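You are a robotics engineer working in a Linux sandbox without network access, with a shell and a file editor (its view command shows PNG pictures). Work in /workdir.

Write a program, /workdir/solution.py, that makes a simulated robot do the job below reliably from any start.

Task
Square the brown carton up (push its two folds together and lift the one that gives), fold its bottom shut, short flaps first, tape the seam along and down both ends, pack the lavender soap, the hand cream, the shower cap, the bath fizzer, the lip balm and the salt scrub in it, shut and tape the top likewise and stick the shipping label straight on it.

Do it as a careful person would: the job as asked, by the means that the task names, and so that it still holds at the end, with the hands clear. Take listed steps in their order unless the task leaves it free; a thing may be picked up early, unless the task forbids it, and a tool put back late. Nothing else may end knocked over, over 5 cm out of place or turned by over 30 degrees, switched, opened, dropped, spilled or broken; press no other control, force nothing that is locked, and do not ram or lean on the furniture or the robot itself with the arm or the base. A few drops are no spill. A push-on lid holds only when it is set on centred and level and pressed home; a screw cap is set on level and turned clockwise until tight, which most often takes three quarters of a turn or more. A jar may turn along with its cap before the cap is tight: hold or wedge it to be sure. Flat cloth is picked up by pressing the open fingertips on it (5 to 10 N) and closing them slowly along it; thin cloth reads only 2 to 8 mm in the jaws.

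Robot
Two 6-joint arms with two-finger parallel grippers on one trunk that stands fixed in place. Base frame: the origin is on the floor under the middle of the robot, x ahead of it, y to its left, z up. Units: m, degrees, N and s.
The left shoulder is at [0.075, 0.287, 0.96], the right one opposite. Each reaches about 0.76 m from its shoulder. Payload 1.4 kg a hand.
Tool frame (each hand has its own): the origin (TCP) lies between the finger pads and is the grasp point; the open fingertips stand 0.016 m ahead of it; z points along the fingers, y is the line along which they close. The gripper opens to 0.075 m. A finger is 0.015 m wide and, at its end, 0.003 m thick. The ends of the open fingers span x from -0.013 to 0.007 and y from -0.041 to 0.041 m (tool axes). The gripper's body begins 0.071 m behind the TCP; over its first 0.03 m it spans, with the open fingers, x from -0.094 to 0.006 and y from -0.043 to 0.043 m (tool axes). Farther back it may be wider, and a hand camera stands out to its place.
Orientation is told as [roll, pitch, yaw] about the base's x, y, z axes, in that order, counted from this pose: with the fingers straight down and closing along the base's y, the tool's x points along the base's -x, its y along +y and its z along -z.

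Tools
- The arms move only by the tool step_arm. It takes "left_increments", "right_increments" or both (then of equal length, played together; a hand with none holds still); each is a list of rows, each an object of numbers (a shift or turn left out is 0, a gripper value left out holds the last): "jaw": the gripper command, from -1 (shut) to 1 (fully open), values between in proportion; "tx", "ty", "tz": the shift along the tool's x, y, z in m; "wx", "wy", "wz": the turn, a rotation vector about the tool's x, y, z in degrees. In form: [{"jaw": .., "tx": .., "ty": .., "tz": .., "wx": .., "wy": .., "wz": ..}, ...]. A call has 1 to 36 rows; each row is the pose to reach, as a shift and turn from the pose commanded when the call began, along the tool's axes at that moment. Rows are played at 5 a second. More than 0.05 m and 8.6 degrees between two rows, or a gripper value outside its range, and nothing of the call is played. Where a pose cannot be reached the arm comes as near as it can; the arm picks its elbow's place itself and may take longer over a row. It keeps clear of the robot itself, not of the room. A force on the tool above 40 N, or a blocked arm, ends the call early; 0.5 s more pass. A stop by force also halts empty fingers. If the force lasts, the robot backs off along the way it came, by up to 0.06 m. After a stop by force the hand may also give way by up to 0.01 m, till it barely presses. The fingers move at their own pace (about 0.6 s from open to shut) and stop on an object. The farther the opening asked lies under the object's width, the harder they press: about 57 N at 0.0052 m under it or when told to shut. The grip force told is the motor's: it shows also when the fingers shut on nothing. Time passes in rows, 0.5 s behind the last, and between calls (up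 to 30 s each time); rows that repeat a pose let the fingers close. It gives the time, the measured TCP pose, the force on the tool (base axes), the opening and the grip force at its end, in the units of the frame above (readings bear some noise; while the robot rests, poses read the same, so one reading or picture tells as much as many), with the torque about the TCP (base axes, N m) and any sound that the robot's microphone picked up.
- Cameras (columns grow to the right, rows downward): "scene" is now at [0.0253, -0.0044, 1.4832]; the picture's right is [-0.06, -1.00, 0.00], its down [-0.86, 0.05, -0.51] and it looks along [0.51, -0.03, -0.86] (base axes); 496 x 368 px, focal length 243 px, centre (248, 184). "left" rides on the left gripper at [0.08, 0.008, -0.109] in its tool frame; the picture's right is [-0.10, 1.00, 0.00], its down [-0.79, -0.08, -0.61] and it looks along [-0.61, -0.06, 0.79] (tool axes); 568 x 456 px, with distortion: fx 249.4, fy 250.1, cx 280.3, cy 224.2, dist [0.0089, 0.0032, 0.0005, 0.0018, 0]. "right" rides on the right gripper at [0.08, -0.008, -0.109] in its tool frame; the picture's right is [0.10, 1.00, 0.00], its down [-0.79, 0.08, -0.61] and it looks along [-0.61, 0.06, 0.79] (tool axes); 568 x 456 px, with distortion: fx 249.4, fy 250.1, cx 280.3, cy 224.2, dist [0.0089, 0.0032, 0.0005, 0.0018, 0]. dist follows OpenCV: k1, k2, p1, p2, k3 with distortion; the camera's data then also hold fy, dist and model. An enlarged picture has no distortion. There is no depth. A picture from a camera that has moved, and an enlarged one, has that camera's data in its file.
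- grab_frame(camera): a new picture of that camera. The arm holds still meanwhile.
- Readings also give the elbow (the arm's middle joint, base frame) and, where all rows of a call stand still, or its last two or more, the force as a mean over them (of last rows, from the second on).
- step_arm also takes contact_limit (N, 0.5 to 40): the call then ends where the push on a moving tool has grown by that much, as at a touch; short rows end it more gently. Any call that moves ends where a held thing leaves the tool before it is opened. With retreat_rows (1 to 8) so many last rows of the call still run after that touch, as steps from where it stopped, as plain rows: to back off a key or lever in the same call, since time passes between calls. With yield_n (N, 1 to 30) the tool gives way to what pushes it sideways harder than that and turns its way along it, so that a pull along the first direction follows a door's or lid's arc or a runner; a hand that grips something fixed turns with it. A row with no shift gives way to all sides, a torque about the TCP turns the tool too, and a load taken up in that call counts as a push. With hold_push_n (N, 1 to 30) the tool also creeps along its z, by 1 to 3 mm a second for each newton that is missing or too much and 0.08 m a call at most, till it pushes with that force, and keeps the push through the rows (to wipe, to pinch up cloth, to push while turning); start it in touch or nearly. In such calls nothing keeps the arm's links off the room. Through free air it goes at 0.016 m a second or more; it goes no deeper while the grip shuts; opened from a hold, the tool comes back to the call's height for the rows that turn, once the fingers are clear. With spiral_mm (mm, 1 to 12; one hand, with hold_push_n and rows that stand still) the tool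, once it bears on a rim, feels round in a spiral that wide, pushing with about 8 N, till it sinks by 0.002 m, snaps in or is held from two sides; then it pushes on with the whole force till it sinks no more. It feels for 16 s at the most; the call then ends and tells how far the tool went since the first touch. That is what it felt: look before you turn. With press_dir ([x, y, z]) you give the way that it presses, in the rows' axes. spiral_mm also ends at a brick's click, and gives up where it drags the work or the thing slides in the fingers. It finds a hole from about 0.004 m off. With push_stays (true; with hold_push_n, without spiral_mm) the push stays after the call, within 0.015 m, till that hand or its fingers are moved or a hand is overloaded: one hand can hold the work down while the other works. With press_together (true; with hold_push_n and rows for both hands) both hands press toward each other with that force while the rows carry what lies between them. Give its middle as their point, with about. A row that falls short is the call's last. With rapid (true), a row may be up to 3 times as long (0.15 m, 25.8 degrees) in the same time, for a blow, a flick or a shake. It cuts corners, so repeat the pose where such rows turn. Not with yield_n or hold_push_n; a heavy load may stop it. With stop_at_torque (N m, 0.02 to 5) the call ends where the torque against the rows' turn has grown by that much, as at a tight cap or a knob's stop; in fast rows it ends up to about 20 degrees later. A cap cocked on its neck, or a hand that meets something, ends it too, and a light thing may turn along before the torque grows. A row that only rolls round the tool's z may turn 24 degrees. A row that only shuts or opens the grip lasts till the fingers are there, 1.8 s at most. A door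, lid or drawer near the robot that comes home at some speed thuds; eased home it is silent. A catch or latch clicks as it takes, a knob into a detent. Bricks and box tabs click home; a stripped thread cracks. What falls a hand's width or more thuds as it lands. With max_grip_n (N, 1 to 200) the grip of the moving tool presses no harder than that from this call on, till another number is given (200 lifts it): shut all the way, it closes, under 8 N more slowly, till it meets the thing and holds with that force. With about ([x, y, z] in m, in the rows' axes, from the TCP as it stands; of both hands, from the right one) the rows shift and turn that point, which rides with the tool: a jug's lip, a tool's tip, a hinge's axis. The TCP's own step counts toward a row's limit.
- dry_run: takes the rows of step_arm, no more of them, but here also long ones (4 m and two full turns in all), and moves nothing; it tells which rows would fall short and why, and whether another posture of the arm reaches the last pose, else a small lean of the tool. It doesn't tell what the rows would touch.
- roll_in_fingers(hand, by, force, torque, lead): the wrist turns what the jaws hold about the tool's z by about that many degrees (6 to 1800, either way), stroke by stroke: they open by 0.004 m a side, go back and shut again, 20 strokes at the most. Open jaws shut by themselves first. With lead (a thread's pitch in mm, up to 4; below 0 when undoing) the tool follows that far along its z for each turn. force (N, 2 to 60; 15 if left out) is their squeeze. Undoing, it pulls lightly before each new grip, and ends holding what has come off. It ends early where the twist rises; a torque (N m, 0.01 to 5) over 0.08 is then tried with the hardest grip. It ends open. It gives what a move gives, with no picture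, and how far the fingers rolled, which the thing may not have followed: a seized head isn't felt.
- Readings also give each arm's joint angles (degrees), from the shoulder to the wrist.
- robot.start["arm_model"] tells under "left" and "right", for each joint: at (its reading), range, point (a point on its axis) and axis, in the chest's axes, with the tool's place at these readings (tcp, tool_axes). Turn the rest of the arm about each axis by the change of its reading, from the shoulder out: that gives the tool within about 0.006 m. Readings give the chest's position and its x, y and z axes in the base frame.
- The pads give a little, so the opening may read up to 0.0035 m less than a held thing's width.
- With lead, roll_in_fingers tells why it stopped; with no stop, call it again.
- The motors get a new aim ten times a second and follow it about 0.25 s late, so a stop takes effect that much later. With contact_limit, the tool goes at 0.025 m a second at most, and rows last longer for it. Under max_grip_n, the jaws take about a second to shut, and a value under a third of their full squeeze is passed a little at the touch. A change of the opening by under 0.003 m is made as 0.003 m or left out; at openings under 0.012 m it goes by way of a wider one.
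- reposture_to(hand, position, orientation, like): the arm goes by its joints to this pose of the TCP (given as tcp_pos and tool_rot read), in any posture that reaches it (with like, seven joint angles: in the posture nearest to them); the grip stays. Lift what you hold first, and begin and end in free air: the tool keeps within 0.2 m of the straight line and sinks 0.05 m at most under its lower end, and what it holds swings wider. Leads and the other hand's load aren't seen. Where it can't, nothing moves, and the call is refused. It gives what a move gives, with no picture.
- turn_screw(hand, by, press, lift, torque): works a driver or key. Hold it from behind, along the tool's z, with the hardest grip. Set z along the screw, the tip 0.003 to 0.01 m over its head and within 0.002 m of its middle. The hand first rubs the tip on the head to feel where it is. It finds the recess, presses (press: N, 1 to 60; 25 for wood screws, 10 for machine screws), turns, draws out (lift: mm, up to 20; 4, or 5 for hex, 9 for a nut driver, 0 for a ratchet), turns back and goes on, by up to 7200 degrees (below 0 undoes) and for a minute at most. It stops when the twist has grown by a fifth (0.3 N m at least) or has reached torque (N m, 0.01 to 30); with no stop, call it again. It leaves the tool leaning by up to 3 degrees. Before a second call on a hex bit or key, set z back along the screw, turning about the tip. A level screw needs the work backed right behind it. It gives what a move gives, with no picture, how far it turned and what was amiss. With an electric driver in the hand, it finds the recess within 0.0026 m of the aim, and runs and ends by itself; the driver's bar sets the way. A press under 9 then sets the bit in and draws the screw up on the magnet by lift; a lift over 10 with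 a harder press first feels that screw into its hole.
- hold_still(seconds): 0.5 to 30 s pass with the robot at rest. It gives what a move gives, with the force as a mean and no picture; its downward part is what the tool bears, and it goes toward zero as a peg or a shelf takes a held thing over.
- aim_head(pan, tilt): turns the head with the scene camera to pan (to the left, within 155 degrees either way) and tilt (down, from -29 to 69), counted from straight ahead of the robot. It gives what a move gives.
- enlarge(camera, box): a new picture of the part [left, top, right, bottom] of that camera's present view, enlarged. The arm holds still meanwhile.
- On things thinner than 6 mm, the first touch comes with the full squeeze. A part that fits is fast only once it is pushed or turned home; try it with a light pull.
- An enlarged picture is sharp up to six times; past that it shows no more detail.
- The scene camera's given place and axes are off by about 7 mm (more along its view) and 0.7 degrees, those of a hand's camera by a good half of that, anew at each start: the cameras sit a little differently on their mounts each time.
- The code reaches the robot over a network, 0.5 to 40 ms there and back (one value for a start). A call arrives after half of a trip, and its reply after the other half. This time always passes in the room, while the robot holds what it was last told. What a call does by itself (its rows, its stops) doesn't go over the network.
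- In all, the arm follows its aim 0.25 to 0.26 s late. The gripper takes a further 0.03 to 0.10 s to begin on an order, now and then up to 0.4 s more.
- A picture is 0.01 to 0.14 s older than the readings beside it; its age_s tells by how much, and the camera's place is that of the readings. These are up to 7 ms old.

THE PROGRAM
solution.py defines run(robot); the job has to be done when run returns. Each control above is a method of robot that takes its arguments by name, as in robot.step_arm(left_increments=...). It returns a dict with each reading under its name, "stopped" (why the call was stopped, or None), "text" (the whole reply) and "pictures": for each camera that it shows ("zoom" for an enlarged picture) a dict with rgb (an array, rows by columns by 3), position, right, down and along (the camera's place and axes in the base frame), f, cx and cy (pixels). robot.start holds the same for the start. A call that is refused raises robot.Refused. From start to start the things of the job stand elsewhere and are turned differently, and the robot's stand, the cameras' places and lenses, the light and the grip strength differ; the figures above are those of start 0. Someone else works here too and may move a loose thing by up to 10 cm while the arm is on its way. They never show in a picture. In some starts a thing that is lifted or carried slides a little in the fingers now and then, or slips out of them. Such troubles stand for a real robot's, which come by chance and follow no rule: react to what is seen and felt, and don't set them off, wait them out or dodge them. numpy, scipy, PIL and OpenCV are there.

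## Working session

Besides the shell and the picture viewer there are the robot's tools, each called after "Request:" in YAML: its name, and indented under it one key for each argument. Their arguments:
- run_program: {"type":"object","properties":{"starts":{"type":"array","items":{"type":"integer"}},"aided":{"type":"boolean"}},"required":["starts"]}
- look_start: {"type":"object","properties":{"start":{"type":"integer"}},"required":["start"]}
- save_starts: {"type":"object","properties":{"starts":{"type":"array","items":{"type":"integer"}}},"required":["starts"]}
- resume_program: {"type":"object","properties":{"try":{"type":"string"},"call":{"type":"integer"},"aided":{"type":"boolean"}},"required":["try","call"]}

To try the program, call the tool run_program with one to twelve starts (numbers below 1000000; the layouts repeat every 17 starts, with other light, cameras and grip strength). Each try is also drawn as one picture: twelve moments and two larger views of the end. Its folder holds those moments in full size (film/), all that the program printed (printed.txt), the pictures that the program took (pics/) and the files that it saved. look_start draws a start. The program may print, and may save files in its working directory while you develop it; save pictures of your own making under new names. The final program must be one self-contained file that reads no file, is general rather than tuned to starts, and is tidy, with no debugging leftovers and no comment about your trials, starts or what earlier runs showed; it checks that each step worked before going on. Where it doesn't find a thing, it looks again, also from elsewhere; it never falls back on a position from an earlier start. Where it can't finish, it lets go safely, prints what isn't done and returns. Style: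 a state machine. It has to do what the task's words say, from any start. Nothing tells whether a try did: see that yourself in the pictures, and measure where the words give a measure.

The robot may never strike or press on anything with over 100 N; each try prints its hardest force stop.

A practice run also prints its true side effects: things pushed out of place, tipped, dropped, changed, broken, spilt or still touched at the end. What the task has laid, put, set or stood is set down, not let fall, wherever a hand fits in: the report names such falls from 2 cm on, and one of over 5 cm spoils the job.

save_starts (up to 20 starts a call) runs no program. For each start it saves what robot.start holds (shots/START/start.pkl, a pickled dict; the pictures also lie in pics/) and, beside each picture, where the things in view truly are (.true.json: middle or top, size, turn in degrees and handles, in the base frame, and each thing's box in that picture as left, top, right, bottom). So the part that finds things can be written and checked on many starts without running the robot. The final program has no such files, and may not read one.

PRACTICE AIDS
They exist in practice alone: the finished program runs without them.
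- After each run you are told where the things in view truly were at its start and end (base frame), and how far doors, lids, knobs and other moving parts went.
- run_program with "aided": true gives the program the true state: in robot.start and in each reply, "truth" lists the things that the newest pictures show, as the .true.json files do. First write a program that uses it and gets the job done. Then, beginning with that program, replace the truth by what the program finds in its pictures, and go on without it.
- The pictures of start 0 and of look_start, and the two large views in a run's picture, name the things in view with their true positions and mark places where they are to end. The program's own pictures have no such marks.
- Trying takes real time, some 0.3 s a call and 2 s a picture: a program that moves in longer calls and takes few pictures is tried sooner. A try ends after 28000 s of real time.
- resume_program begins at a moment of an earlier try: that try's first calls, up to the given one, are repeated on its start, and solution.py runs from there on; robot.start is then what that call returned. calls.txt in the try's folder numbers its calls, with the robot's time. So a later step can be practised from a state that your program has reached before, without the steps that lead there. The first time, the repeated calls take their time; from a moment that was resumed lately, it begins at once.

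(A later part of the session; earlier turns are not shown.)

```bash
cd /workdir/src; cat d_carton.py e_eyes.py f_fit.py g_shapes.py
```

```text
# ------------------------------------------------------- the carton's shape

HALF = V(0.11, 0.075)      # half the inner length and width
FLAP, CARD = 0.075, 0.0035
WALL = 0.101               # height of the long walls; the short ones end CREASE lower at the shut end
CREASE = 0.005
FLOOR, RIM = 0.0075, 0.1028     # inside the upright carton; its long creases
FAR, LEFT, NEAR, RIGHT = range(4)


def flap_frame(S, rim, which, deg):
    """A flap of the standing carton S: origin in the middle of its crease, z up the flap, x out of its outer face."""
    return S @ flat(0, 0, 90 * which, 0) @ pose([HALF[which % 2], 0, rim - CREASE * (1 - which % 2)], spin(1, -deg))


def carton_blocks(S, rim, angles, solid=False):
    out = [block(S, (-0.115, -0.08, 0), (0.115, 0.08, rim))] if solid else []
    for k, deg in enumerate(angles):
        w = HALF[1 - k % 2]
        if deg is not None:
            out.append(block(flap_frame(S, rim, k, deg), (0, -w, 0), (0.004, w, FLAP)))
        if not solid:
            out.append(block(flap_frame(S, rim, k, 0), (0, -w, -rim), (0.004, w, 0)))
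    return out


# ------------------------------------------------------------------- sight

class View:
    """A picture freed of distortion, the camera's pose, and the balls that stand for the arms in it."""

    def __init__(self, picture, T, arms):
        self.T, self.eye, self.arms = T, T[:3, 3], arms
        self.f, self.c = V(picture['f'], picture.get('fy', picture['f'])), V(picture['cx'], picture['cy']) - 0.5
        self.rgb, self.nearest, self.tints = np.ascontiguousarray(picture['rgb'], np.uint8), None, {}
        if 'dist' in picture:
            K = np.array([[self.f[0], 0, self.c[0]], [0, self.f[1], self.c[1]], [0, 0, 1]])
            maps = cv2.initUndistortRectifyMap(K, V(*picture['dist']), None, K, self.rgb.shape[1::-1], cv2.CV_32FC1)
            self.rgb = cv2.remap(self.rgb, *maps, cv2.INTER_CUBIC, borderMode=cv2.BORDER_REPLICATE)

    def pixel(self, P):
        d = (P - self.eye) @ self.T[:3, :3]
        return d[..., :2] / np.maximum(d[..., 2:], 0.01) * self.f + self.c

    def ray(self, uv):
        return np.c_[(uv - self.c) / self.f, np.ones(len(uv))] @ self.T[:3, :3].T

    def shows(self, P, margin=0.007):
        """Which points lie in the picture and not behind an arm."""
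        (O, r), d, uv = self.arms, P - self.eye, self.pixel(P)
        far, apart = np.linalg.norm(d, axis=1, keepdims=True), np.linalg.norm(O - self.eye, axis=1)
        t = d / far @ (O - self.eye).T
        behind = (apart ** 2 - t * t < (r + margin) ** 2) & (t > 0) & (t < far + r) & (apart > r + 0.03)
        return ~behind.any(1) & np.all((uv > 3) & (uv < V(*self.rgb.shape[1::-1]) - 4), 1)

    def edges(self):
        """For twelve directions, at twice the picture's size: the distance to the nearest edge that runs so, in eighths of a pixel."""
        if self.nearest is None:
            fine = cv2.resize(np.log(self.rgb.astype(np.float32) + 25), None, fx=2, fy=2, interpolation=cv2.INTER_CUBIC)
            fine = cv2.GaussianBlur(fine, (0, 0), 1.5)
            dx, dy = (cv2.Sobel(fine, -1, *d) / 4 for d in ((1, 0), (0, 1)))
            a, b = (cv2.GaussianBlur(m.mean(2), (0, 0), 1) for m in (dx * dx - dy * dy, 2 * dx * dy))
            steep, across = np.hypot(a, b) ** 0.5, np.arctan2(b, a) / 2
            least = max(0.011, 2.2 * np.median(steep))
            edge = cv2.Canny(*((steep * f(across) * 2e4).astype(np.int16) for f in (np.cos, np.sin)), least * 2e4, least * 3.5e4, L2gradient=True) > 0
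            maps = [cv2.distanceTransform(1 - (edge & (np.abs(wrap(np.degrees(across) + 90 - 15 * k, 180)) < 16)).astype(np.uint8), cv2.DIST_L2, 5) for k in range(12)]
            self.nearest = np.minimum(np.array(maps) * 4, 255).astype(np.uint8)
        return self.nearest

    def match(self, P, along, blur):
        """How well points on edges that run along given directions agree with the picture; blur is in metres."""
        nearest, uv = self.edges(), self.pixel(P)
        d = self.pixel(P + 0.002 * along) - uv
        k = np.rint(np.arctan2(d[..., 1], d[..., 0]) * 12 / np.pi).astype(int)
        u, v = (np.clip((uv[..., i] * 2 + 1).astype(int), 0, nearest.shape[2 - i] - 1) for i in (0, 1))
        width = max(1.2, blur * self.f[0] / np.linalg.norm(P.reshape(-1, 3)[::17].mean(0) - self.eye))
        bell = np.exp(-0.5 * (np.arange(256) / 8 / min(width, 14)) ** 2)
        return bell[nearest[k % 12, v, u]] - 0.4 * bell[nearest[(k + 6) % 12, v, u]]

    def tinted(self, P, paint, blur):
        """How much the picture has of a paint (hue, least saturation) round the points."""
        key = paint, max(1, round(blur * self.f[0] / np.linalg.norm(P.reshape(-1, 3)[0] - self.eye)))
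        if key not in self.tints:
            hue, saturation, light = cv2.cvtColor(self.rgb.astype(np.float32), cv2.COLOR_RGB2HSV).transpose(2, 0, 1)
            tint = np.clip((saturation - paint[1]) / 0.1, 0, 1) * np.exp(-(wrap(hue - paint[0]) / 24) ** 4) * (light > 35)
            self.tints[key] = cv2.GaussianBlur(tint, (0, 0), key[1])
        u, v = np.moveaxis(np.clip(self.pixel(P) + 0.5, 0, V(*self.rgb.shape[1::-1]) - 1).astype(int), -1, 0)
        return self.tints[key][v, u]

    def features(self):
        keys, signs = cv2.SIFT_create(1500, contrastThreshold=0.02).detectAndCompute(cv2.cvtColor(self.rgb, cv2.COLOR_RGB2GRAY), None)
        uv = np.array([k.pt for k in keys]) - 0.25
        ok = self.shows(self.eye + 3 * self.ray(uv), 0.012)
        return (uv[ok] - self.c) / self.f, np.sqrt(signs[ok] / signs[ok].sum(1, keepdims=True))


def given_pose(picture):
    R = np.column_stack([picture['right'], picture['down'], picture['along']])
    return pose(picture['position'], Rotation.from_matrix(R).as_matrix())


def nudge(v):
    return pose(v[:3], Rotation.from_rotvec(v[3:]).as_matrix())


def differ(A, B):
    """Shifts and turns from the poses B to the poses A."""
    return np.c_[A[:, :3, 3] - B[:, :3, 3], rotvec(A[:, :3, :3] @ B[:, :3, :3].transpose(0, 2, 1))].ravel()


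def find_tracks(found, P, slack):
    """Spots that show in three pictures or more: for each sighting its picture, its spot and its direction.

    The camera poses P may be off by the slack (radians)."""
    rays = [np.c_[xy, np.ones(len(xy))] @ T[:3, :3].T for (xy, _), T in zip(found, P)]
    rays = [(u / np.linalg.norm(u, axis=1, keepdims=True)).astype(np.float32) for u in rays]
    first, pairs = np.cumsum([0] + [len(u) for u in rays]), []
    for i, j in zip(*np.triu_indices(len(P), 1)):
        base = (P[j, :3, 3] - P[i, :3, 3]).astype(np.float32)
        if base.any():
            across = np.cross(base, rays[i])
            off = np.abs(across / np.linalg.norm(across, axis=1, keepdims=True) @ rays[j].T)
            possible = (off < slack) & (rays[j] @ base < (rays[i] @ base)[:, None] + slack * np.linalg.norm(base))
        else:
            possible = rays[i] @ rays[j].T > np.cos(0.004)
        alike = found[i][1] @ found[j][1].T * possible
        a, b = np.arange(len(alike)), alike.argmax(1)
        best, mutual = alike[a, b], alike.argmax(0)[b] == a
        alike[a, b] = 0
        ok = np.flatnonzero(mutual & (1 - best < 0.55 * (1 - np.maximum(alike.max(1), 0.84))))
        if slack > 0.05:
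            agree = cv2.findEssentialMat(found[i][0][ok], found[j][0][b[ok]], np.eye(3), cv2.RANSAC, 0.99, 0.004, 300)[1] if len(ok) >= 12 else None
            ok = ok[agree[:, 0] > 0] if agree is not None and agree.sum() >= 12 else ok[:0]
        if len(ok) >= 4:
            pairs.append(np.c_[first[i] + ok, first[j] + b[ok]])
    if len(pairs) < len(P):
        raise Trouble('the pictures have too little in common')
    pairs = np.concatenate(pairs)
    spot = connected_components(sparse.coo_matrix((np.ones(len(pairs)), pairs.T), (first[-1],) * 2), directed=False)[1]
    picture = np.repeat(np.arange(len(P)), np.diff(first))
    count, distinct = np.bincount(spot), np.bincount(np.unique(np.c_[spot, picture], axis=0)[:, 0])
    ok = ((count >= 3) & (count <= distinct * 1.2))[spot]
    return picture[ok], np.unique(spot[ok], return_inverse=True)[1], np.concatenate([xy for xy, _ in found])[ok]


def triangulate(P, spot, xy):
    ray = np.einsum('nij,nj->ni', P[:, :3, :3], np.c_[xy, np.ones(len(xy))])
    ray /= np.linalg.norm(ray, axis=1, keepdims=True)
    across = 1.0001 * np.eye(3) - ray[:, :, None] * ray[:, None]
    A, b = np.zeros((spot.max() + 1, 3, 3)), np.zeros((spot.max() + 1, 3, 1))
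    np.add.at(A, spot, across)
    np.add.at(b, spot, across @ P[:, :3, 3:] + 1e-4 * ray[..., None])
    return np.linalg.solve(A, b)[..., 0]


def adjust(model, x, spread, tolerances, camera, spot, xy):
    """Bundle adjustment: the errors x, of the given spread, for which the camera poses model(x) explain the sightings."""
    P, play = model(x), V(*[0.0008] * 3, *[0.0025] * 3)
    J = np.array([differ(model(x + 1e-4 * e), P) / 1e-4 for e in np.eye(len(x))]).T

    def spread_out(D, index):
        return sparse.bsr_matrix((D, index, np.arange(len(D) + 1))).tocsr()

    for k, tolerance in enumerate(tolerances):
        if k in (0, 3, 6, 9):
            points = triangulate(P[camera], spot, xy)
        R, d = P[camera, :3, :3], points[spot] - P[camera, :3, 3]
        q = np.einsum('nji,nj->ni', R, d)
        depth = np.maximum(q[:, 2:], 0.03)
        miss = np.linalg.norm(q[:, :2] / depth - xy, axis=1) * 250
        w = 400 / tolerance * (q[:, 2] > 0.03) / np.hypot(1, miss / tolerance)
        D = np.concatenate([np.tile(np.eye(2), (len(q), 1, 1)), -(q[:, :2] / depth)[..., None]], 2) * (w / depth[:, 0])[:, None, None]
        D, r = D @ R.transpose(0, 2, 1), ((q[:, :2] / depth - xy) * w[:, None]).ravel()
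        A, B = spread_out(np.concatenate([-D, np.cross(D, d[:, None])], 2), camera), spread_out(D, spot)
        A.resize(len(r), 6 * len(P))
        H = np.eye(3) * (30 / (np.linalg.norm(points - V(0.4, 0, 0.9), axis=1) + 0.3) ** 2)[:, None, None]
        np.add.at(H, spot, D.transpose(0, 2, 1) @ D)
        loose = differ(P, model(x)).reshape(-1, 6)
        tie = np.diag((play ** -2 / (1 + ((loose / play) ** 2).sum(1, keepdims=True) / 25)).ravel())
        H, W, e = spread_out(np.linalg.inv(H), np.arange(len(H))), A.T @ B, tie @ loose.ravel()
        normal = np.block([[(A.T @ A - W @ H @ W.T).toarray() + tie, -tie @ J], [-J.T @ tie, J.T @ tie @ J + np.diag(spread ** -2)]])
        step = -np.linalg.solve(normal, np.r_[A.T @ r - W @ (H @ (B.T @ r)) + e, x / spread ** 2 - J.T @ e])
        moves, x = step[:-len(x)], x + step[-len(x):]
        points -= (H @ (B.T @ r + W.T @ moves)).reshape(-1, 3)
        P = np.array([pose(T[:3, 3] + v[:3], nudge(v)[:3, :3] @ T[:3, :3]) for T, v in zip(P, moves.reshape(-1, 6))])
    log('   adjust', len(xy), 'median', np.median(miss).round(2), np.bincount(camera[miss < 1]), 'rest', (differ(P, model(x)).reshape(-1, 6).std(0) * 1000).round(1), mm(np.abs(loose[:, 3:]).max(1)))  # dev
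    if np.mean(miss < 1) < 0.5:
        raise Trouble('the pictures do not agree with one another')
    return x


# Postures, far apart, from which a hand's camera sees the table, and the order in which each arm takes them.
TOUR = V((50, -4, 80, 74, 117, 102), (28, 46, 53, 64, 99, 102), (24, -7, 165, -48, 94, 96), (53, -35, 111, 41, 132, -48),
         (10, 7, 155, -52, 82, -89), (-52, 15, 82, 41, 27, -86), (-8, 20, 94, 69, 30, -70), (54, 40, 79, 59, 160, -97),
         (44, 8, 61, 73, 76, 19), (-8, 3, 143, 12, 22, 97), (-91, -1, 128, 76, 22, 89), (-44, 15, 133, 71, 26, 21))
ORDER = {'left': range(12), 'right': (9, 11, 10, 1, 2, 0, 8, 5, 4, 3, 7, 6)}
ON_TABLE = [block(pose(), (0.1, -1, 0.6), (1.2, 1, 0.83)), block(pose(), (0.64, -1, 0.6), (1.2, 1, 1.05))]


class Eyes:
    """The three cameras. The head keeps still, so that what is found out about its pose stays true."""

    def __init__(self, g):
        self.g, self.mount = g, {}
        g.call('aim_head', pan=0, tilt=55)
        picture = g.call('grab_frame', camera='scene')['pictures']['scene']
        self.whole = View(picture, given_pose(picture), self.arms())

    def arms(self):
        return tuple(np.concatenate(parts) for parts in zip(*map(self.g.body, HANDS)))

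    def head(self, point, radius):
        """An enlarged picture of what lies within the radius of a point."""
        whole, size = self.whole, V(*self.whole.rgb.shape[1::-1])
        half = size / 2 * np.clip(2 * radius * whole.f[0] / ((point - whole.eye) @ whole.T[:3, 2]) / size[1], 0.2, 1)
        middle = np.clip(whole.pixel(point), half, size - half)
        picture = self.g.call('enlarge', camera='scene', box=[int(v) for v in (*(middle - half), *(middle + half))])['pictures']['zoom']
        return View(picture, whole.T, self.arms())

    def hand(self, h):
        picture = self.g.call('grab_frame', camera=h)['pictures'][h]
        mount = self.mount.setdefault(h, inv(self.g.read(h)) @ given_pose(picture))
        return View(picture, self.g.tcp(h) @ mount, self.arms())

    def calibrate(self):
        """Finds how far the joints' readings and the cameras' given poses are off, from pictures of the room."""
        g, shots = self.g, []
        for h in HANDS:
            g.travel(h, PARK[h], ON_TABLE)
        views = [self.head(V(0.5, 0, TABLE), 1)] + [self.head(V(x, y, TABLE), 0.24) for x, y in ((0.42, 0.4), (0.45, -0.3), (0.72, 0))]
        for k in range(len(TOUR)):
            g.swing({h: [ik(h, g.aim[h])[0], TOUR[ORDER[h][k]]] for h in HANDS}, rest=1)
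            views += [self.hand(h) for h in HANDS]
            shots += [(h, g.joints(h)) for h in HANDS]
        g.swing({h: [ik(h, g.aim[h])[0], ik(h, PARK[h])[0]] for h in HANDS})
        pickle.dump(([v.__dict__ for v in views], shots, self.mount), open('cal.pkl', 'wb'))  # dev
        self.solve(views, shots)

    def solve(self, views, shots):
        """The readings of a tool's place hold where it points down in the middle of its reach; that anchors the result."""
        usual = {h: ik(h, pose([0.4, 0.25 * s, 0.85], DOWN))[0] for h, s in SIDE.items()}

        def arm(h, errors):
            zero = np.degrees(errors[:6])
            shift = (fk(h, usual[h]) - fk(h, usual[h] + zero + FLEX * weight(h, usual[h])))[:3, 3] + 0.002 * Z + errors[12:]
            return shift, zero, self.mount[h] @ nudge(errors[6:12])

        def model(x):
            arms = {h: arm(h, errors) for h, errors in zip(HANDS, x[6:].reshape(2, -1))}
            return np.array([self.whole.T @ nudge(x[:6])] + [shifted(fk(h, q + arms[h][1]), arms[h][0]) @ arms[h][2] for h, q in shots])

        spread = V(*[0.012] * 3, *[0.015] * 3, *([0.015, 0.01, 0.01, 0.05, 0.04, 0.06] + [0.005] * 3 + [0.008] * 3 + [0.001] * 3) * 2)
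        found, x = [view.features() for view in views], 0 * spread
        camera = np.maximum(np.arange(len(views)) - (len(views) - len(shots) - 1), 0)
        for slack, tolerances in ((0.2, np.geomspace(20, 1, 12)), (0.016, np.geomspace(2, 0.6, 12))):
            picture, spot, xy = find_tracks(found, model(x)[camera], slack)
            x = adjust(model, x, spread, tolerances, camera[picture], spot, xy)
        self.whole.T = model(x)[0]
        self.whole.eye = self.whole.T[:3, 3]
        for h, errors in zip(HANDS, x[6:].reshape(2, -1)):
            shift, zero, self.mount[h] = arm(h, errors)
            self.g.correct(h, shift, zero)
        log('   calib head', mm(x[:3]), np.degrees(x[3:6]).round(2), *[f'{h} {mm(SHIFT[h])} {ZERO[h].round(2)} {mm(x[12 + 15 * k:15 + 15 * k])} {mm(x[18 + 15 * k:21 + 15 * k])}' for k, h in enumerate(HANDS)])  # dev


class Solid:
    """A box or an upright cylinder between two corners: points on its edges, the edges' directions, and its faces."""

    def __init__(self, lo, hi, round=False, step=0.009, frame=np.eye(4)):
        middle, half, self.box = (V(*lo) + V(*hi)) / 2, (V(*hi) - V(*lo)) / 2, (frame, lo, hi)
        if round:
            a = np.linspace(0, 360, int(6.3 * half[0] / step) + 6, endpoint=False)
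            out = np.c_[cos(a), sin(a), 0 * a]
            P, D = np.r_[out + Z, out - Z], np.tile(np.cross(Z, out), (2, 1))
            N = np.r_[out, [Z, -Z]]
        else:
            counts = np.rint(2 * half / step).astype(int)
            rows = [(np.roll([(2 * i + 1) / n - 1, a, b], k), np.eye(3)[k]) for k, n in enumerate(counts) for i in range(n) for a in (-1, 1) for b in (-1, 1)]
            (P, D), N = np.array(rows).transpose(1, 0, 2), np.r_[np.eye(3), -np.eye(3)]
        self.points, self.along, self.normals = at(frame, middle + P * half), D @ frame[:3, :3].T, N @ frame[:3, :3].T
        self.offsets = self.normals @ at(frame, middle) + np.linalg.norm(N * half, axis=1) - 0.0006

    def hides(self, eye, P):
        """Which points lie in or behind it."""
        gap_to_face, rate = self.offsets - self.normals @ eye, (P - eye) @ self.normals.T + 1e-12
        enter = np.where(rate < 0, gap_to_face / rate, 0).max(1)
        return enter < np.minimum(np.where(rate > 0, gap_to_face / rate, 1).min(1), 1)


class Shape:
    """A thing made of solids. frames(x) places them for rows x of its measures, which begin with x, y and heading.

    Its size is about its radius; the paint, if it has a telling one, is a hue and the least saturation."""

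    def __init__(self, solids, size, paint=None, frames=None, z=TABLE):
        self.solids, self.size, self.paint, self.z = solids, size, paint, z
        self.frames = frames or (lambda x: np.repeat(flat(*x.T[:3], z + x[:, 3:].sum(1))[:, None], len(solids), 1))
        self.count = sum(len(s.points) for s in solids)

    def points(self, x, keep=None):
        parts = np.split(np.ones(self.count, bool) if keep is None else keep, np.cumsum([len(s.points) for s in self.solids])[:-1])
        frames = self.frames(x).transpose(1, 0, 3, 2)
        return (np.concatenate([s.points[k] @ F[:, :3, :3] + F[:, 3:, :3] for s, k, F in zip(self.solids, parts, frames)], 1),
                np.concatenate([s.along[k] @ F[:, :3, :3] for s, k, F in zip(self.solids, parts, frames)], 1))

    def middle(self, x):
        return self.points(x[None])[0][0].mean(0)

    def blocks(self, x):
        return [block(F @ s.box[0], *s.box[1:]) for s, F in zip(self.solids, self.frames(x[None])[0])]

    def hides(self, x, eye, P):
        return np.any([s.hides(at(inv(F), eye), at(inv(F), P)) for s, F in zip(self.solids, self.frames(x[None])[0])], 0)

    def visible(self, view, x, others=()):
        """The points that show past the arms and the other things; with None for these, all that face the camera."""
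        P = self.points(x[None])[0][0]
        keep = ~np.any([shape.hides(y, view.eye, P) for shape, y in [(self, x), *(others or ())]], 0)
        if others is not None:
            keep[keep] = view.shows(P[keep])
        return keep

    def agreement(self, view, rows, keep, blur):
        P, along = self.points(rows, keep)
        edges = view.match(P, along, blur).mean(1)
        if self.paint is None:
            return edges
        return 0.75 * edges + 0.5 * np.minimum(view.tinted(P + 0.15 * (P.mean(1, keepdims=True) - P), self.paint, blur).mean(1), 0.5)

    def scores(self, views, rows, x, blur, others=(), most=400):
        """For rows of measures near x: the sum of the agreement of the points that show; and how many these are."""
        total, count = np.zeros(len(rows)), 0
        for view in views:
            keep = self.visible(view, x, others)
            shown = keep.sum()
            if shown:
                keep[np.random.default_rng(0).permutation(np.flatnonzero(keep))[most:]] = False
                total += shown * np.concatenate([self.agreement(view, rows[k:k + 500], keep, blur) for k in range(0, len(rows), 500)])
            count += shown
        return total, count

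    def rate(self, views, x, others=()):
        """How much speaks for the measures x, their mean agreement with the pictures, and the number of points that show."""
        total, count = self.scores(views, x[None], x, 0.0012, others, self.count)
        return total[0] - 0.15 * count, total[0] / max(count, 1), count

    def refine(self, views, x, spread, others=(), blur=0.006):
        """Draws measures round x again and again, each time closer about the best ones."""
        rng, centre, width = np.random.default_rng(0), x, spread
        for blur in np.geomspace(blur, 0.001, 9):
            rows = x + width * rng.normal(size=(60 + 25 * np.count_nonzero(spread), len(x)))
            total, count = self.scores(views, rows, x, blur, others, 300)
            total -= 0.15 * (((rows - centre) / (spread + 1e-9)) ** 2).sum(1)
            best = rows[np.argsort(-total)[:len(rows) // 12]]
            x, width = best.mean(0), 0.7 * best.std(0) + 0.35 * width
        return x

    def search(self, views, x, reach, spread=(), others=(), tries=4):
        """The best fit within the reach (x, y, heading) of x; the spread is that of its further measures."""
        step = 0.012 * min(1, self.size / 0.06) * V(1, 1, 70 / self.size)
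        xs, ys, turns = (np.arange(-int(r / s), int(r / s) + 1) * s for r, s in zip(reach, step))
        moves, middle = np.stack(np.meshgrid(xs, ys, 0), -1).reshape(-1, 3), self.middle(x)
        if self.paint and len(moves) > 200:
            moves = moves[np.argsort(-sum(view.tinted(middle + moves, self.paint, self.size / 2) for view in views))[:200]]
        groups, wide = [], max(reach[:2]) > 0.05
        for group in np.array_split(turns, 1 + int(reach[2] / 15)):
            rows = x + np.pad((moves[:, None] + group[:, None] * Z).reshape(-1, 3), ((0, 0), (0, len(x) - 3)))
            total, count = self.scores(views, rows, np.r_[x[:2], x[2] + group.mean(), x[3:]], step[0] / 2, None if wide else others, 130)
            groups.append((rows, total / max(count, 1)))
        (rows, total), found = map(np.concatenate, zip(*groups)), []
        for _ in range(min(tries, len(rows))):
            best = rows[total.argmax()]
            total[np.all(np.abs(rows - best)[:, :3] < 1.6 * step, 1)] = -np.inf
            found.append(self.refine(views, best, np.r_[0.6 * step * (V(*reach) > 0), spread, np.zeros(len(x))][:len(x)], others, step[0] / 2))
        return max(found, key=lambda y: self.rate(views, y, others)[0])


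LYING, STANDING, SIDEWAYS, UPRIGHT = range(4)


def carton_frames(way, x):
    """Frames of the walls and flaps. The measures: x, y, heading, the angle between the walls, the four flaps at the upper
    (or near) end, and the four at the other. A lying carton's frame is in the middle of its lowest wall."""
    angle, zero = x[:, 3], np.zeros(len(x))
    side = HALF[1] * cos(angle), HALF[1] * sin(angle)
    if way == LYING:
        B = flat(zero, -side[0], 0, CARD + side[1]) @ pose(R=np.column_stack([Y, -Z, -X]))
    else:
        B = {STANDING: pose(Z * (WALL / 2 + FLAP)), SIDEWAYS: pose(Z * (HALF[0] + CARD), spin(1, 90)), UPRIGHT: pose(Z * (RIM - WALL / 2))}[way]
    walls = [flat(HALF[0], 0, angle - 90, 0), flat(*side, 90, 0), flat(-HALF[0], 0, angle + 90, 0), flat(-side[0], -side[1], 270, 0)]
    walls = (flat(*x.T[:3]) @ B)[:, None] @ np.stack(walls, 1)
    hinges = np.tile(np.eye(4), (len(x), 8, 1, 1))
    hinges[:, :, :3, :3] = np.repeat([np.eye(3), spin(0, 180)], 4, 0) @ spin(1, -x[:, 4:])
    hinges[:, :, 0, 3], hinges[:, :, 2, 3] = CARD / 2, np.outer([1, -1], [SHORT_WALL / 2, WALL / 2] * 2).ravel()
    return np.concatenate([walls, np.tile(walls, (1, 2, 1, 1)) @ hinges], 1)


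SHORT_WALL = 0.094
SHUT_BELOW = V(90, 0, 0, 0, 0, 90, 90, 90, 90)
PANELS = [Solid((0, -w, -h / 2), (CARD, w, h / 2), step=0.011) for w, h in [(HALF[1], SHORT_WALL), (HALF[0], WALL)] * 2]
PANELS += [Solid((-CARD / 2, -w, 0), (CARD / 2, w, FLAP), step=0.011) for w in [HALF[1] - 0.004, HALF[0] - 0.0005] * 4]
CARTON = [Shape(PANELS, 0.22 if way == LYING else 0.15, frames=lambda x, way=way: carton_frames(way, x)) for way in range(4)]

# The gun's frame lies in the middle of its roller, with x from the handle to the nose and y toward the roll.
ROLLER, ROLL, GUN_HALF = 0.012, V(-0.1035, 0.0595, 0), 0.029
GUN = Shape([Solid((-0.157, 0.006, -0.024), (-0.05, 0.113, 0.0245), True, 0.006), Solid((-0.1415, 0.0215, 0), (-0.0655, 0.0975, 0.026), True, 0.006),
             Solid((-0.292, 0.0225, -0.014), (-0.163, 0.0415, 0.015), step=0.005), Solid((-0.0115, -0.0115, -0.025), (0.0115, 0.0115, 0.025), True, 0.006)],
            0.2, (355, 0.28), z=TABLE + GUN_HALF)
FEEDER = Shape([Solid((-0.023, -0.059, 0), (0.082, 0.059, 0.074)), Solid((-0.0575, -0.0385, 0.075), (0.057, 0.0385, 0.0765), step=0.006)], 0.08)
TRAY = Shape([Solid((-0.11, -0.135, 0), (0.11, 0.135, 0.01))], 0.15)
TRAY_FLOOR = TABLE + 0.004
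LEAFLET = Shape([Solid((0, -0.21, 0), (0.002, 0.21, 0.282), step=0.012, frame=pose(R=spin(1, 20)))], 0.2)
```

```bash
cd /workdir/src; cat h_bench.py i_square.py
```

```text
# --------------------------------------------------- the things on the table

class Thing:
    """Something on the table: its shape, and its measures x as last seen or as expected.

    Until it has been found, x is the middle of the range (x, y, heading) in which it is sought."""
    spread, sure = (), 0.7

    def __init__(self, name, shape, x, reach):
        self.name, self.shape, self.x, self.range = name, shape, V(*x), (V(*x), reach)

    @property
    def frame(self):
        return self.shape.frames(self.x[None])[0, 0]

    def blocks(self):
        return self.shape.blocks(self.x)

    def guesses(self):
        return [(self.shape, self.x)]


class Gun(Thing):
    def blocks(self):
        return super().blocks() + [block(self.frame, (-0.165, -0.012, -GUN_HALF), (0.012, 0.045, GUN_HALF))]


class Carton(Thing):
    sure = 0.6

    def __init__(self):
        super().__init__('carton', CARTON[LYING], (0.4, 0.15, 0, 2, *[0] * 8), (0.18, 0.22, 38))
        self.before = []

    way = property(lambda self: CARTON.index(self.shape))
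    frame = property(lambda self: flat(*self.x[:3]))
    angle = property(lambda self: self.x[3])
    flaps = property(lambda self: self.x[4:8])
    rim = property(lambda self: RIM if self.way == UPRIGHT else WALL + FLAP)

    @property
    def spread(self):
        if self.way == LYING:
            return (1, *[1] * 8) if self.angle < 8 else (6, *[3] * 8)
        return {STANDING: (4, *[7] * 4, *[2] * 4), SIDEWAYS: (0, *[0] * 4, *[3] * 4), UPRIGHT: (0, *[7] * 4, *[0] * 4)}[self.way]

    def expect(self, way=None, frame=None, angle=None, flaps=None):
        """Notes what a step should have made of the carton; what it was till then stays a guess."""
        self.before, self.x = self.guesses(), self.x.copy()
        if way is not None:
            if way == UPRIGHT and self.way != UPRIGHT:
                self.x[3:] = SHUT_BELOW
            self.shape = CARTON[way]
        if frame is not None:
            self.x[:3] = spot_of(frame)
        if angle is not None:
            self.x[3] = angle
        for which, deg in (flaps or {}).items():
            self.x[4 + which] = deg

    def guesses(self):
        return [(self.shape, self.x)] + self.before

    def squared(self, wall):
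        """Its frame once it has been pushed square while one long wall is held."""
        return self.frame @ pose(HALF[1] * (1 if wall == LEFT else -1) * V(cos(self.angle), sin(self.angle) - 1, 0))


class Good(Thing):
    """One of the things to pack. It fits a grip in so many ways. Its slot is x, y, z in the carton, where it is
    held ahead of its middle by a tool with a pitch."""

    def __init__(self, name, paint, size, ways, slot, ahead, pitch):
        self.size, self.ways, self.slot, self.ahead, self.pitch = V(*size), ways, V(*slot), ahead, pitch
        self.corners = np.array([[x, y, z] for x in (-1, 1) for y in (-1, 1) for z in (-1, 1)]) * self.size / 2
        shape = Shape([Solid(-self.size / 2, self.size / 2, ways > 4, 0.004)], size[0] / 2 + 0.005, paint, z=TRAY_FLOOR + size[2] / 2)
        super().__init__(name, shape, (0.4, -0.3, 0), (0.22, 0.22, 180 / ways * (ways <= 4)))


# The camera has room in the carton only while the fingers are in its far half; at the near end it stays outside, over the flap.
GOODS = [('lavender soap', (270, 0.17), (0.075, 0.048, 0.028), 2, (-0.004, -0.028, 0), 0.022, 10),
         ('hand cream', (345, 0.15), (0.1, 0.032, 0.03), 2, (0.025, 0.034, 0), 0.008, 18),
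         ('shower cap', (220, 0.22), (0.06, 0.045, 0.026), 2, (0.072, -0.028, 0), -0.012, 38),
         ('bath fizzer', (18, 0.6), (0.042, 0.042, 0.036), 4, (-0.075, -0.03, 0), 0, -5),
         ('lip balm', (118, 0.12), (0.04, 0.04, 0.02), 24, (0.008, -0.026, 0.028), 0, 5),
         ('salt scrub', (177, 0.2), (0.048, 0.048, 0.036), 24, (-0.068, 0.028, 0), 0, -5)]


class Bench(Arms):
    """The arms and eyes with what these have found. The list of things leaves out what is held or packed."""

    def __init__(self, robot):
        super().__init__(robot)
        self.eyes, self.things, self.edge = Eyes(self), [], None
        self.carton, self.goods = Carton(), [Good(*good) for good in GOODS]
        self.gun = Gun('tape gun', GUN, (0.55, 0.45, 0), (0.2, 0.25, 35))
        self.feeder = Thing('label feeder', FEEDER, (0.57, 0.3, 0), (0.2, 0.25, 35))
        self.tray = Thing('tray', TRAY, (0.43, -0.3, 0), (0.18, 0.18, 90))
        self.leaflet = Thing('leaflet', LEAFLET, (0.76, 0.05, 0), (0.18, 0.2, 20))

    def boxes(self, *but):
        return [b for thing in self.things if thing not in but for b in thing.blocks()]

    def inside_table(self, P):
        """How far points lie within the part of the table that is known to be there."""
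        return np.minimum(P[..., 0] - self.edge[0], self.edge[1] - P[..., 1])

    def survey(self):
        """Finds all that has not been found yet."""
        for thing in (self.gun, self.feeder, self.carton, self.tray, self.leaflet, *sorted(self.goods, key=lambda good: -good.size.prod())):
            if thing not in self.things:
                if thing in self.goods:
                    thing.range[0][:2] = self.tray.x[:2]
                self.find(thing)
        view, across = self.eyes.head(V(0.3, 0, TABLE), 1), np.linspace(-0.3, 0.4, 60)
        nearest = min(thing.shape.points(thing.x[None])[0][0, :, 0].min() for thing in self.things)
        xs = np.arange(0.15, nearest + 0.01, 0.002)
        lines = np.stack(np.broadcast_arrays(xs[:, None], across, TABLE), -1)
        seen = view.match(lines, Y, 0.005).mean(1) > 0.5
        self.edge = V(xs[seen].max() if seen.any() else nearest, at(self.gun.frame, ROLL)[1] + 0.075)
        log('   edge', self.edge, nearest)  # dev

    def close_up(self, thing, margin=0.02):
        return self.eyes.head(thing.shape.middle(thing.x), thing.shape.size + margin)

    def fit(self, thing, views, reach, tries=1):
        """Sets a thing's measures by the best of its guesses; gives their agreement with the views, or None if too little shows."""
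        others = [(t.shape, t.x) for t in self.things if t not in (thing, self.tray, self.leaflet)]
        kept, fits = thing.guesses()[0], []
        for thing.shape, thing.x in thing.guesses():
            x = thing.shape.search(views, thing.x, V(*reach) * (1, 1, thing.range[1][2] > 0), thing.spread, others, tries)
            fits.append((*thing.shape.rate(views, x, others), thing.shape, x))
        _, mean, count, *best = max(fits, key=lambda fit: fit[0])
        self.report(thing, fits, views)  # dev
        if count < 0.06 * thing.shape.count + 12:
            thing.shape, thing.x = kept
            return None
        thing.shape, thing.x = best if mean > 0.6 * thing.sure else kept
        return mean

    def look(self, thing, hand=None):
        """Measures a thing anew, with the head or a hand's camera: near where it should be, and if need be farther off."""
        views = [self.eyes.hand(hand) if hand else self.close_up(thing)]
        guess, mean = (thing.shape, thing.x), self.fit(thing, views, (0.013, 0.013, 6))
        if mean is None or mean < thing.sure:
            near, (thing.shape, thing.x) = (thing.shape, thing.x), guess
            views.append(self.close_up(thing, 0.12))
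            far = self.fit(thing, views, (0.11, 0.11, max(25, thing.range[1][2] * (thing in self.goods))), 4)
            if far is None or far < 0.6 * thing.sure:
                raise Trouble(f'the {thing.name} is not seen where it should be')
            if mean and near[0].rate(views, near[1])[0] > thing.shape.rate(views, thing.x)[0]:
                thing.shape, thing.x = near
        thing.before = []

    def confirm(self, thing, hand=None, slack=0.008):
        """Looks whether a thing is still where the arm has gone for it; gives the little that it is off."""
        before = thing.frame
        self.look(thing, hand)
        if np.any(gap(before, thing.frame) > (slack, 700 * slack)):
            raise Trouble(f'the {thing.name} has moved')
        return thing.frame @ inv(before)

    def find(self, thing):
        """Seeks a thing all over its range, first with the head, then with a hand's camera from elsewhere."""
        (x, reach), views = thing.range, []
        middle, h = V(*x[:2], TABLE), 'left' if x[1] > 0 else 'right'
        for k in range(3):
            views.append(self.eyes.head(middle, reach[0] + thing.shape.size) if k == 0 else self.look_from(h, middle, 60 * k - 90))
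            thing.x = np.r_[x[:3], thing.x[3:]]
            self.fit(thing, views[::-1], reach, 8)
            if (self.fit(thing, views[1:] + [self.close_up(thing, 0.04)], (0.025, 0.025, 8), 3) or 0) > thing.sure - 0.1 - 0.05 * k:
                self.things += [thing] * (thing not in self.things)
                return
        raise Trouble(f'the {thing.name} is not to be found')

    def look_from(self, h, point, bearing):
        """A picture of a point from a hand's camera that looks along a bearing."""
        mount = self.eyes.mount[h]
        sight = POSTURES @ mount[:3, 2]
        options = [[pose(point - R @ at(mount, 0.35 * Z), R)] for R in POSTURES]
        best = choose(self, h, options, [ON_TABLE + self.carton.blocks()], 0.075, cost=3 - 3 * sight @ unit([cos(bearing), sin(bearing), -1.5]))
        self.travel(h, options[best][0], ON_TABLE)
        view = self.eyes.hand(h)
        self.travel(h, PARK[h], ON_TABLE)
        return view

    def take(self, h, thing, load, home):
        """Notes that a hand holds a thing, and from which pose of the tool."""
        self.things.remove(thing)
        self.load[h], load.thing, load.home = load, thing, home

    def put_back(self, h):
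        """Sets down what a hand holds."""
        T, thing = self.load[h].home, self.load[h].thing
        self.travel(h, shifted(T, 0.04 * Z))
        self.follow({h: [shifted(T, 0.02 * Z), shifted(T, 0.008 * Z)]}, v=0.05)
        self.load[h], self.bias[h] = EMPTY, np.zeros(6)
        self.move({h: T}, v=0.03, rest=1)
        self.things.append(thing)
        self.grip(h, self.width(h) + 0.025, max_grip_n=200)
        self.move({h: shifted(T, 0.07 * Z)}, v=0.08)

    def stand_back(self, *hands):
        for h in hands:
            self.travel(h, ASIDE[h])


# ---------------------------------------------------- squaring the carton up

# The angle between the walls, the push on the folds, and how much of the sideways shift has been made.
SQUARING = ((2, 26, 0), (5, 26, 0), (9, 23, 0), (15, 17, 0), (25, 12, 0), (40, 8.5, 0), (55, 6, 0), (70, 5, 0), (85, 4.5, 0),
            (88, 4.5, 0.33), (92, 4.5, 0.67), (100, 3.5, 1))
FORK = 0.045


def corner(angle):
    """The fold that gives, in the frame of the lying carton."""
    return V(0, -HALF[0] - 2 * HALF[1] * cos(angle), CARD + 2 * HALF[1] * sin(angle))


def outline(angle):
    """Points round the ends and the middle of the lying carton."""
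    ring = np.array([HALF[0] * Y, -HALF[0] * Y, corner(angle), corner(angle) + 2 * HALF[0] * Y])
    ring = np.concatenate([np.linspace(a, b, 7, endpoint=False) for a, b in zip(ring, np.roll(ring, 1, 0))])
    return np.concatenate([ring + X * x for x in (-WALL / 2 - FLAP, 0, WALL / 2 + FLAP)])


def on_fold(h, angle, lean=0, pitch=0):
    """A shut tool on its fold: the left one low at the fold that stays, the right one just under the one that rises."""
    if h == 'left':
        up = np.interp(angle, (55, 70, 85, 92), (0, 0.002, 0.012, 0.015))
        return tip([0, HALF[0] + 0.4 * up, 0.0015 + up], leaning(np.interp(angle, (70, 100), (-35, -44)), pitch))
    under = spin(0, -12) @ V(0, np.interp(angle, (0, 60), (0.002, 0.006)), np.interp(angle, (10, 50), (0.005, 0.012)))
    return tip(corner(angle) - under, leaning(5 + lean * np.interp(angle, (40, 90), (0, 1)), pitch))


def fork(angle, pitch=0):
    """The right tool astride the raised fold, with a finger on the top wall and one on the side wall."""
    steep = max(angle, 68)
    along = FORK * cos(22) - CARD / sin(steep) + (FORK * sin(22) - CARD) * cos(steep) / sin(steep)
    return tip(corner(angle) + V(0, along, CARD), leaning(22, pitch), FORK / 2)


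def flap_edge(shape, x, flap):
    """A frame in the middle of a flap's free edge, with x into the flap and z out of its outer face."""
    return shape.frames(x[None])[0, 4 + flap] @ pose(FLAP * Z, np.column_stack([-Z, Y, X]))


def on_flap(h, spot, side, flip, depth=0.022, slope=0):
    """A tool round a flap's edge, in the edge's frame: at a spot along it, turned inward by side, and sloping down."""
    return pose([0, -SIDE[h] * spot, 0.008 * slope / 42], spin(1, slope)) @ tip(depth * X, spin(2, -SIDE[h] * side) @ axes(X, x=flip * Y))


def squaring_cost(g, rows):
    """For rows of x, y, heading of the flat carton and of its later shift to the right: how much room the squaring lacks."""
    F, shut = flat(*rows.T[:3]), hand_balls(0)
    later = F @ flat(0, -np.maximum(rows[:, 3], 0), 0, 0)
    pushes = [('left', [shifted(on_fold('left', 2, 0, pitch), 0.018 * Y) for pitch in (0, 10)], shut),
              ('right', [shifted(on_fold('right', 2), -0.018 * Y)], shut), ('right', [on_fold('right', 70, 25, 10)], shut)]
    grips = [('right', [fork(135, 10)], hand_balls(FORK)),
             ('right', [pose(corner(78) + V(-WALL / 2 - FLAP, HALF[0], 0)) @ on_flap('right', -0.02, side, -1, -0.02, 48) for side in (10, 30)], hand_balls(0.056))]
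    rising = np.concatenate([outline(angle) for angle in (2, 45, 90)])
    return (crowding(g, g.carton, F, rising, pushes, 0.025) + crowding(g, g.carton, later, np.r_[outline(110), outline(135)], grips, 0.025)
            + (rows[:, 3] / 0.25) ** 2)


def best_shift(g):
    """The shift that suits the flat carton where it lies, and the cost."""
    rows = np.array([[*g.carton.x[:3], shift] for shift in np.linspace(0, 0.15, 11)])
    costs = squaring_cost(g, rows)
    return rows[costs.argmin(), 3], costs.min()


def squaring_place(g):
    here = np.r_[g.carton.x[:3], 0.05]
    return cheapest(lambda rows: squaring_cost(g, rows) + (((rows - here) / (0.25, 0.25, 70, 9)) ** 2).sum(1), here, (0.04, 0.04, 12, 0.04))


def slide_flat(g, goal):
    """Both hands press on the flat carton and slide it."""
    way, paths = [blend(g.carton.frame, goal, s) for s in np.linspace(0, 1, 5)], {}
    keys = [(y, about_z, lean) for y in (0, 0.05) for about_z in (-20, 0, 20, 40, 60) for lean in (10, 20, 30, 40)]
    for h, spot in zip(HANDS, (V(0, 0.08, 0.008), V(0, -0.15, 0.012))):
        options = [[F @ tip(spot - y * Y, spin(2, SIDE[h] * about_z) @ leaning(-SIDE[h] * lean, 8)) for F in way] for y, about_z, lean in keys]
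        options = [[shifted(P[0], 0.035 * Z)] + P for P in options]
        above, *paths[h] = options[choose(g, h, options, cost=V(*[y + abs(about_z) / 400 + abs(25 - lean) / 150 for y, about_z, lean in keys]))]
        g.travel(h, above, width=0)
    g.confirm(g.carton, slack=0.015)
    g.follow({h: [shifted(P[0], up * Z) for up in (0.015, 0.005)] for h, P in paths.items()}, v=0.05)
    g.push = dict.fromkeys(HANDS, -9 * Z)
    g.follow({h: [P[0]] * 2 for h, P in paths.items()}, v=0.03)
    g.show('pressed', F=way[0])  # dev
    g.drag = {h: 3 * unit(P[-1][:3, 3] - P[0][:3, 3] + 1e-6) for h, P in paths.items()}
    g.carton.expect(frame=goal)
    g.follow({h: P[1:] for h, P in paths.items()}, v=0.06, w=15, most=4)
    g.show('slid', F=goal)  # dev
    g.relax(*HANDS)
    g.move({h: shifted(g.aim[h], 0.04 * Z) for h in HANDS}, v=0.06)


def push_folds(g, shift):
    """The hands push the two folds together while the right one lifts its fold, till the walls are past square."""
    C, paths, out = g.carton.frame, {}, {}
    keys = [(lean, pitch) for lean in (0, 12, 25, 35) for pitch in (0, 5, 10)]
    for h in HANDS:
        options = [[C @ shifted(on_fold(h, angle, *key), -share * shift * Y) for angle, _, share in SQUARING] for key in keys]
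        paths[h], out[h] = options[choose(g, h, options, cost=V(*[lean / 150 + pitch / 80 for lean, pitch in keys]))], SIDE[h] * C[:3, 1]
        g.travel(h, shifted(paths[h][0], 0.018 * out[h] + 0.04 * Z), width=0)
    moved = g.confirm(g.carton)
    paths = {h: [moved @ T for T in P] for h, P in paths.items()}
    g.follow({h: [shifted(P[0], 0.018 * out[h] + up * Z) for up in (0.02, 0.008)] for h, P in paths.items()}, v=0.06)
    for h in HANDS:
        g.touch(h, -0.025 * Z, 4)
        table = tip_of(g.tcp(h))[2] - TABLE
        g.show('table', [h], F=C)  # dev
        if abs(table) > 0.009:
            raise Trouble('the table is not felt beside the fold')
        paths[h] = [shifted(T, table * Z) for T in paths[h]]
    g.move({h: shifted(P[0], 0.016 * out[h] + 0.006 * Z) for h, P in paths.items()}, v=0.05)
    g.follow({h: [shifted(P[0], off * out[h]) for off in (0.015, 0.011, 0.007)] for h, P in paths.items()}, v=0.05, most=4)
    g.move({h: shifted(P[0], -0.002 * out[h]) for h, P in paths.items()}, v=0.03, rest=1)
    g.show('in', F=C)  # dev
    for k, (angle, force, _) in enumerate(SQUARING):
        g.push = {'left': -force * (out['left'] + 0.25 * Z), 'right': -force * out['right'] - angle / 30 * Z}
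        g.move({h: P[k] for h, P in paths.items()}, v=0.06, rest=int(angle < 20))
        g.show(angle, F=C)  # dev
        if angle in (2, 15, 55, 100): g.snap(at(C, [0, -0.03, 0.06]), 2)  # dev
        stuck = angle == 40 and np.linalg.norm(tip_of(g.tcp('left')) - tip_of(g.tcp('right'))) > 0.366
        if stuck:
            g.move({'right': paths['right'][0]}, v=0.06)
            break
    else:
        g.carton.expect(frame=C @ pose(-shift * Y), angle=43)
    g.push = {h: np.zeros(3) for h in HANDS}
    if not stuck:
        g.move({'right': [shifted(T, shift * out['right']) for T in paths['right'][8:4:-1]]}, v=0.08)
    g.move({h: shifted(g.aim[h], 0.02 * out[h] + 0.01 * Z) for h in HANDS}, v=0.06)
    g.move({h: shifted(g.aim[h], 0.02 * out[h] + 0.04 * Z) for h in HANDS}, v=0.1)


def overbend(g):
    """The right hand bends the half open carton as far as it goes, so that it springs back to nearly square."""
    C, start = g.carton.frame, g.carton.angle
    left, angles = C[:3, 1], (start, *np.linspace(start + 8, 104, 5), 112, 120, 128, 135)
    options = [[C @ fork(angle, pitch) for angle in (*angles, 90, 80, 72)] for pitch in (0, 6, 12, 20)]
    path = options[choose(g, 'right', options, width=FORK, cost=V(0, 0.05, 0.1, 0.4))]
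    options = [[C @ tip([0, HALF[0] + y, z], leaning(-42, pitch)) for y, z in ((0.025, 0.03), (0.015, 0.008), (0.005, 0.008), (0.03, 0.03), (0.06, 0.09), (0.12, 0.14))]
               for pitch in (-10, 0, 10)]
    stop = options[choose(g, 'left', options, cost=V(0.1, 0, 0.1))]
    g.travel('left', stop[0], width=0)
    g.travel('right', shifted(path[0], 0.03 * Z - 0.015 * left), width=FORK)
    g.follow({'left': stop[1], 'right': shifted(path[0], 0.004 * Z - 0.012 * left)}, v=0.06)
    g.move({'left': stop[2], 'right': path[0]}, v=0.05)
    for angle, T in zip(angles[1:], path[1:]):
        g.push['right'] = 3.5 * (angle < 105) * left - np.interp(angle, (70, 100), (1, 7)) * Z
        g.move({'right': T}, v=0.07, rest=int(angle in (104, 135)))
        if angle in (104, 135): g.show(angle, F=C); g.snap(at(C, [0, -0.03, 0.06]), 2)  # dev
        if angle == 104:
            g.move({'left': stop[3:]}, v=0.12)
    g.carton.expect(angle=77)
    g.push['right'] = -2 * Z
    g.move({'right': path[8:4:-1]}, v=0.06)
    g.push['right'] = np.zeros(3)
    g.move({'right': [shifted(T, 0.004 * k * Z) for k, T in enumerate(path[-3:])] + [shifted(path[-1], 0.05 * Z - 0.06 * left)]}, v=0.07)


def stand_up(g, h, way, S):
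    """A hand pinches the near flap of the lying carton's top wall, and stands the carton on its far end, at S."""
    carton, blocks = g.carton, g.boxes(g.carton)
    start = flap_edge(carton.shape, carton.x, RIGHT if way == STANDING else 4 + NEAR)
    body = at(inv(start), carton.shape.points(carton.x[None])[0][0, ::9])
    goal = np.r_[spot_of(S), carton.x[3:] if way == STANDING else SHUT_BELOW]
    end = flap_edge(CARTON[way], goal, RIGHT if way == STANDING else FAR)

    def lifted(E):
        P = at(E, body)
        ups = TABLE + np.arange(0.025, 0.11, 0.01) - P[:, 2].min()
        return shifted(E, Z * ups[np.argmax(np.minimum(clearance(P + ups[:, None, None] * Z, np.zeros(len(P)), blocks), 0.015))])

    ways = {slope: [lifted(blend(start @ pose(R=spin(1, slope)), end, s)) for s in np.linspace(0, 1, 7)] + [end] for slope in (26, 34, 42, 50, 57)}
    keys = [(spot, side, slope, flip) for spot in (-0.04, -0.02, 0, 0.02) for side in range(-10, 41, 10) for slope in ways for flip in (1, -1)]
    options = [[start @ on_flap(h, spot, side, flip, depth, slope) for depth in (-0.02, 0.022)] + [E @ on_flap(h, spot, side, flip) for E in ways[slope]]
               for spot, side, slope, flip in keys]
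    cost = V(*[3 * abs(spot + 0.01) + abs(side - 10) / 150 + abs(slope - 38) / 60 for spot, side, slope, _ in keys])
    best = choose(g, h, options, width=0.066, other=g.body(OTHER[h]), cost=cost)
    path, slope = options[best], keys[best][2]
    log('   stand', keys[best])  # dev
    g.travel(h, path[0], width=0.056 + 0.015 * (slope > 42))
    g.confirm(carton)
    g.follow({h: path[:2]})
    for width, up in ((0.04, 0.006), (0.025, 0.017), (0, 0.037)):
        g.move({h: shifted(path[1], up * slope / 42 * Z)}, v=0.03, rest=2, width={h: width})
    g.show('pinched', [h]); g.snap(start[:3, 3], 2)  # dev
    if not 0.0015 < g.width(h) < 0.007:
        raise Trouble('the flap is not between the fingers')
    g.load[h] = Load(mass=0.09)
    carton.expect(way, S)
    g.move({h: path[2:-1]}, v=0.11, w=35)
    g.follow({h: shifted(path[-1], 0.012 * Z)}, v=0.05)
    g.move({h: path[-1]}, v=0.04, rest=1)
    g.show('stood', [h]); g.snap(end[:3, 3], 2)  # dev
    g.load[h] = EMPTY
    release(g, h)
```

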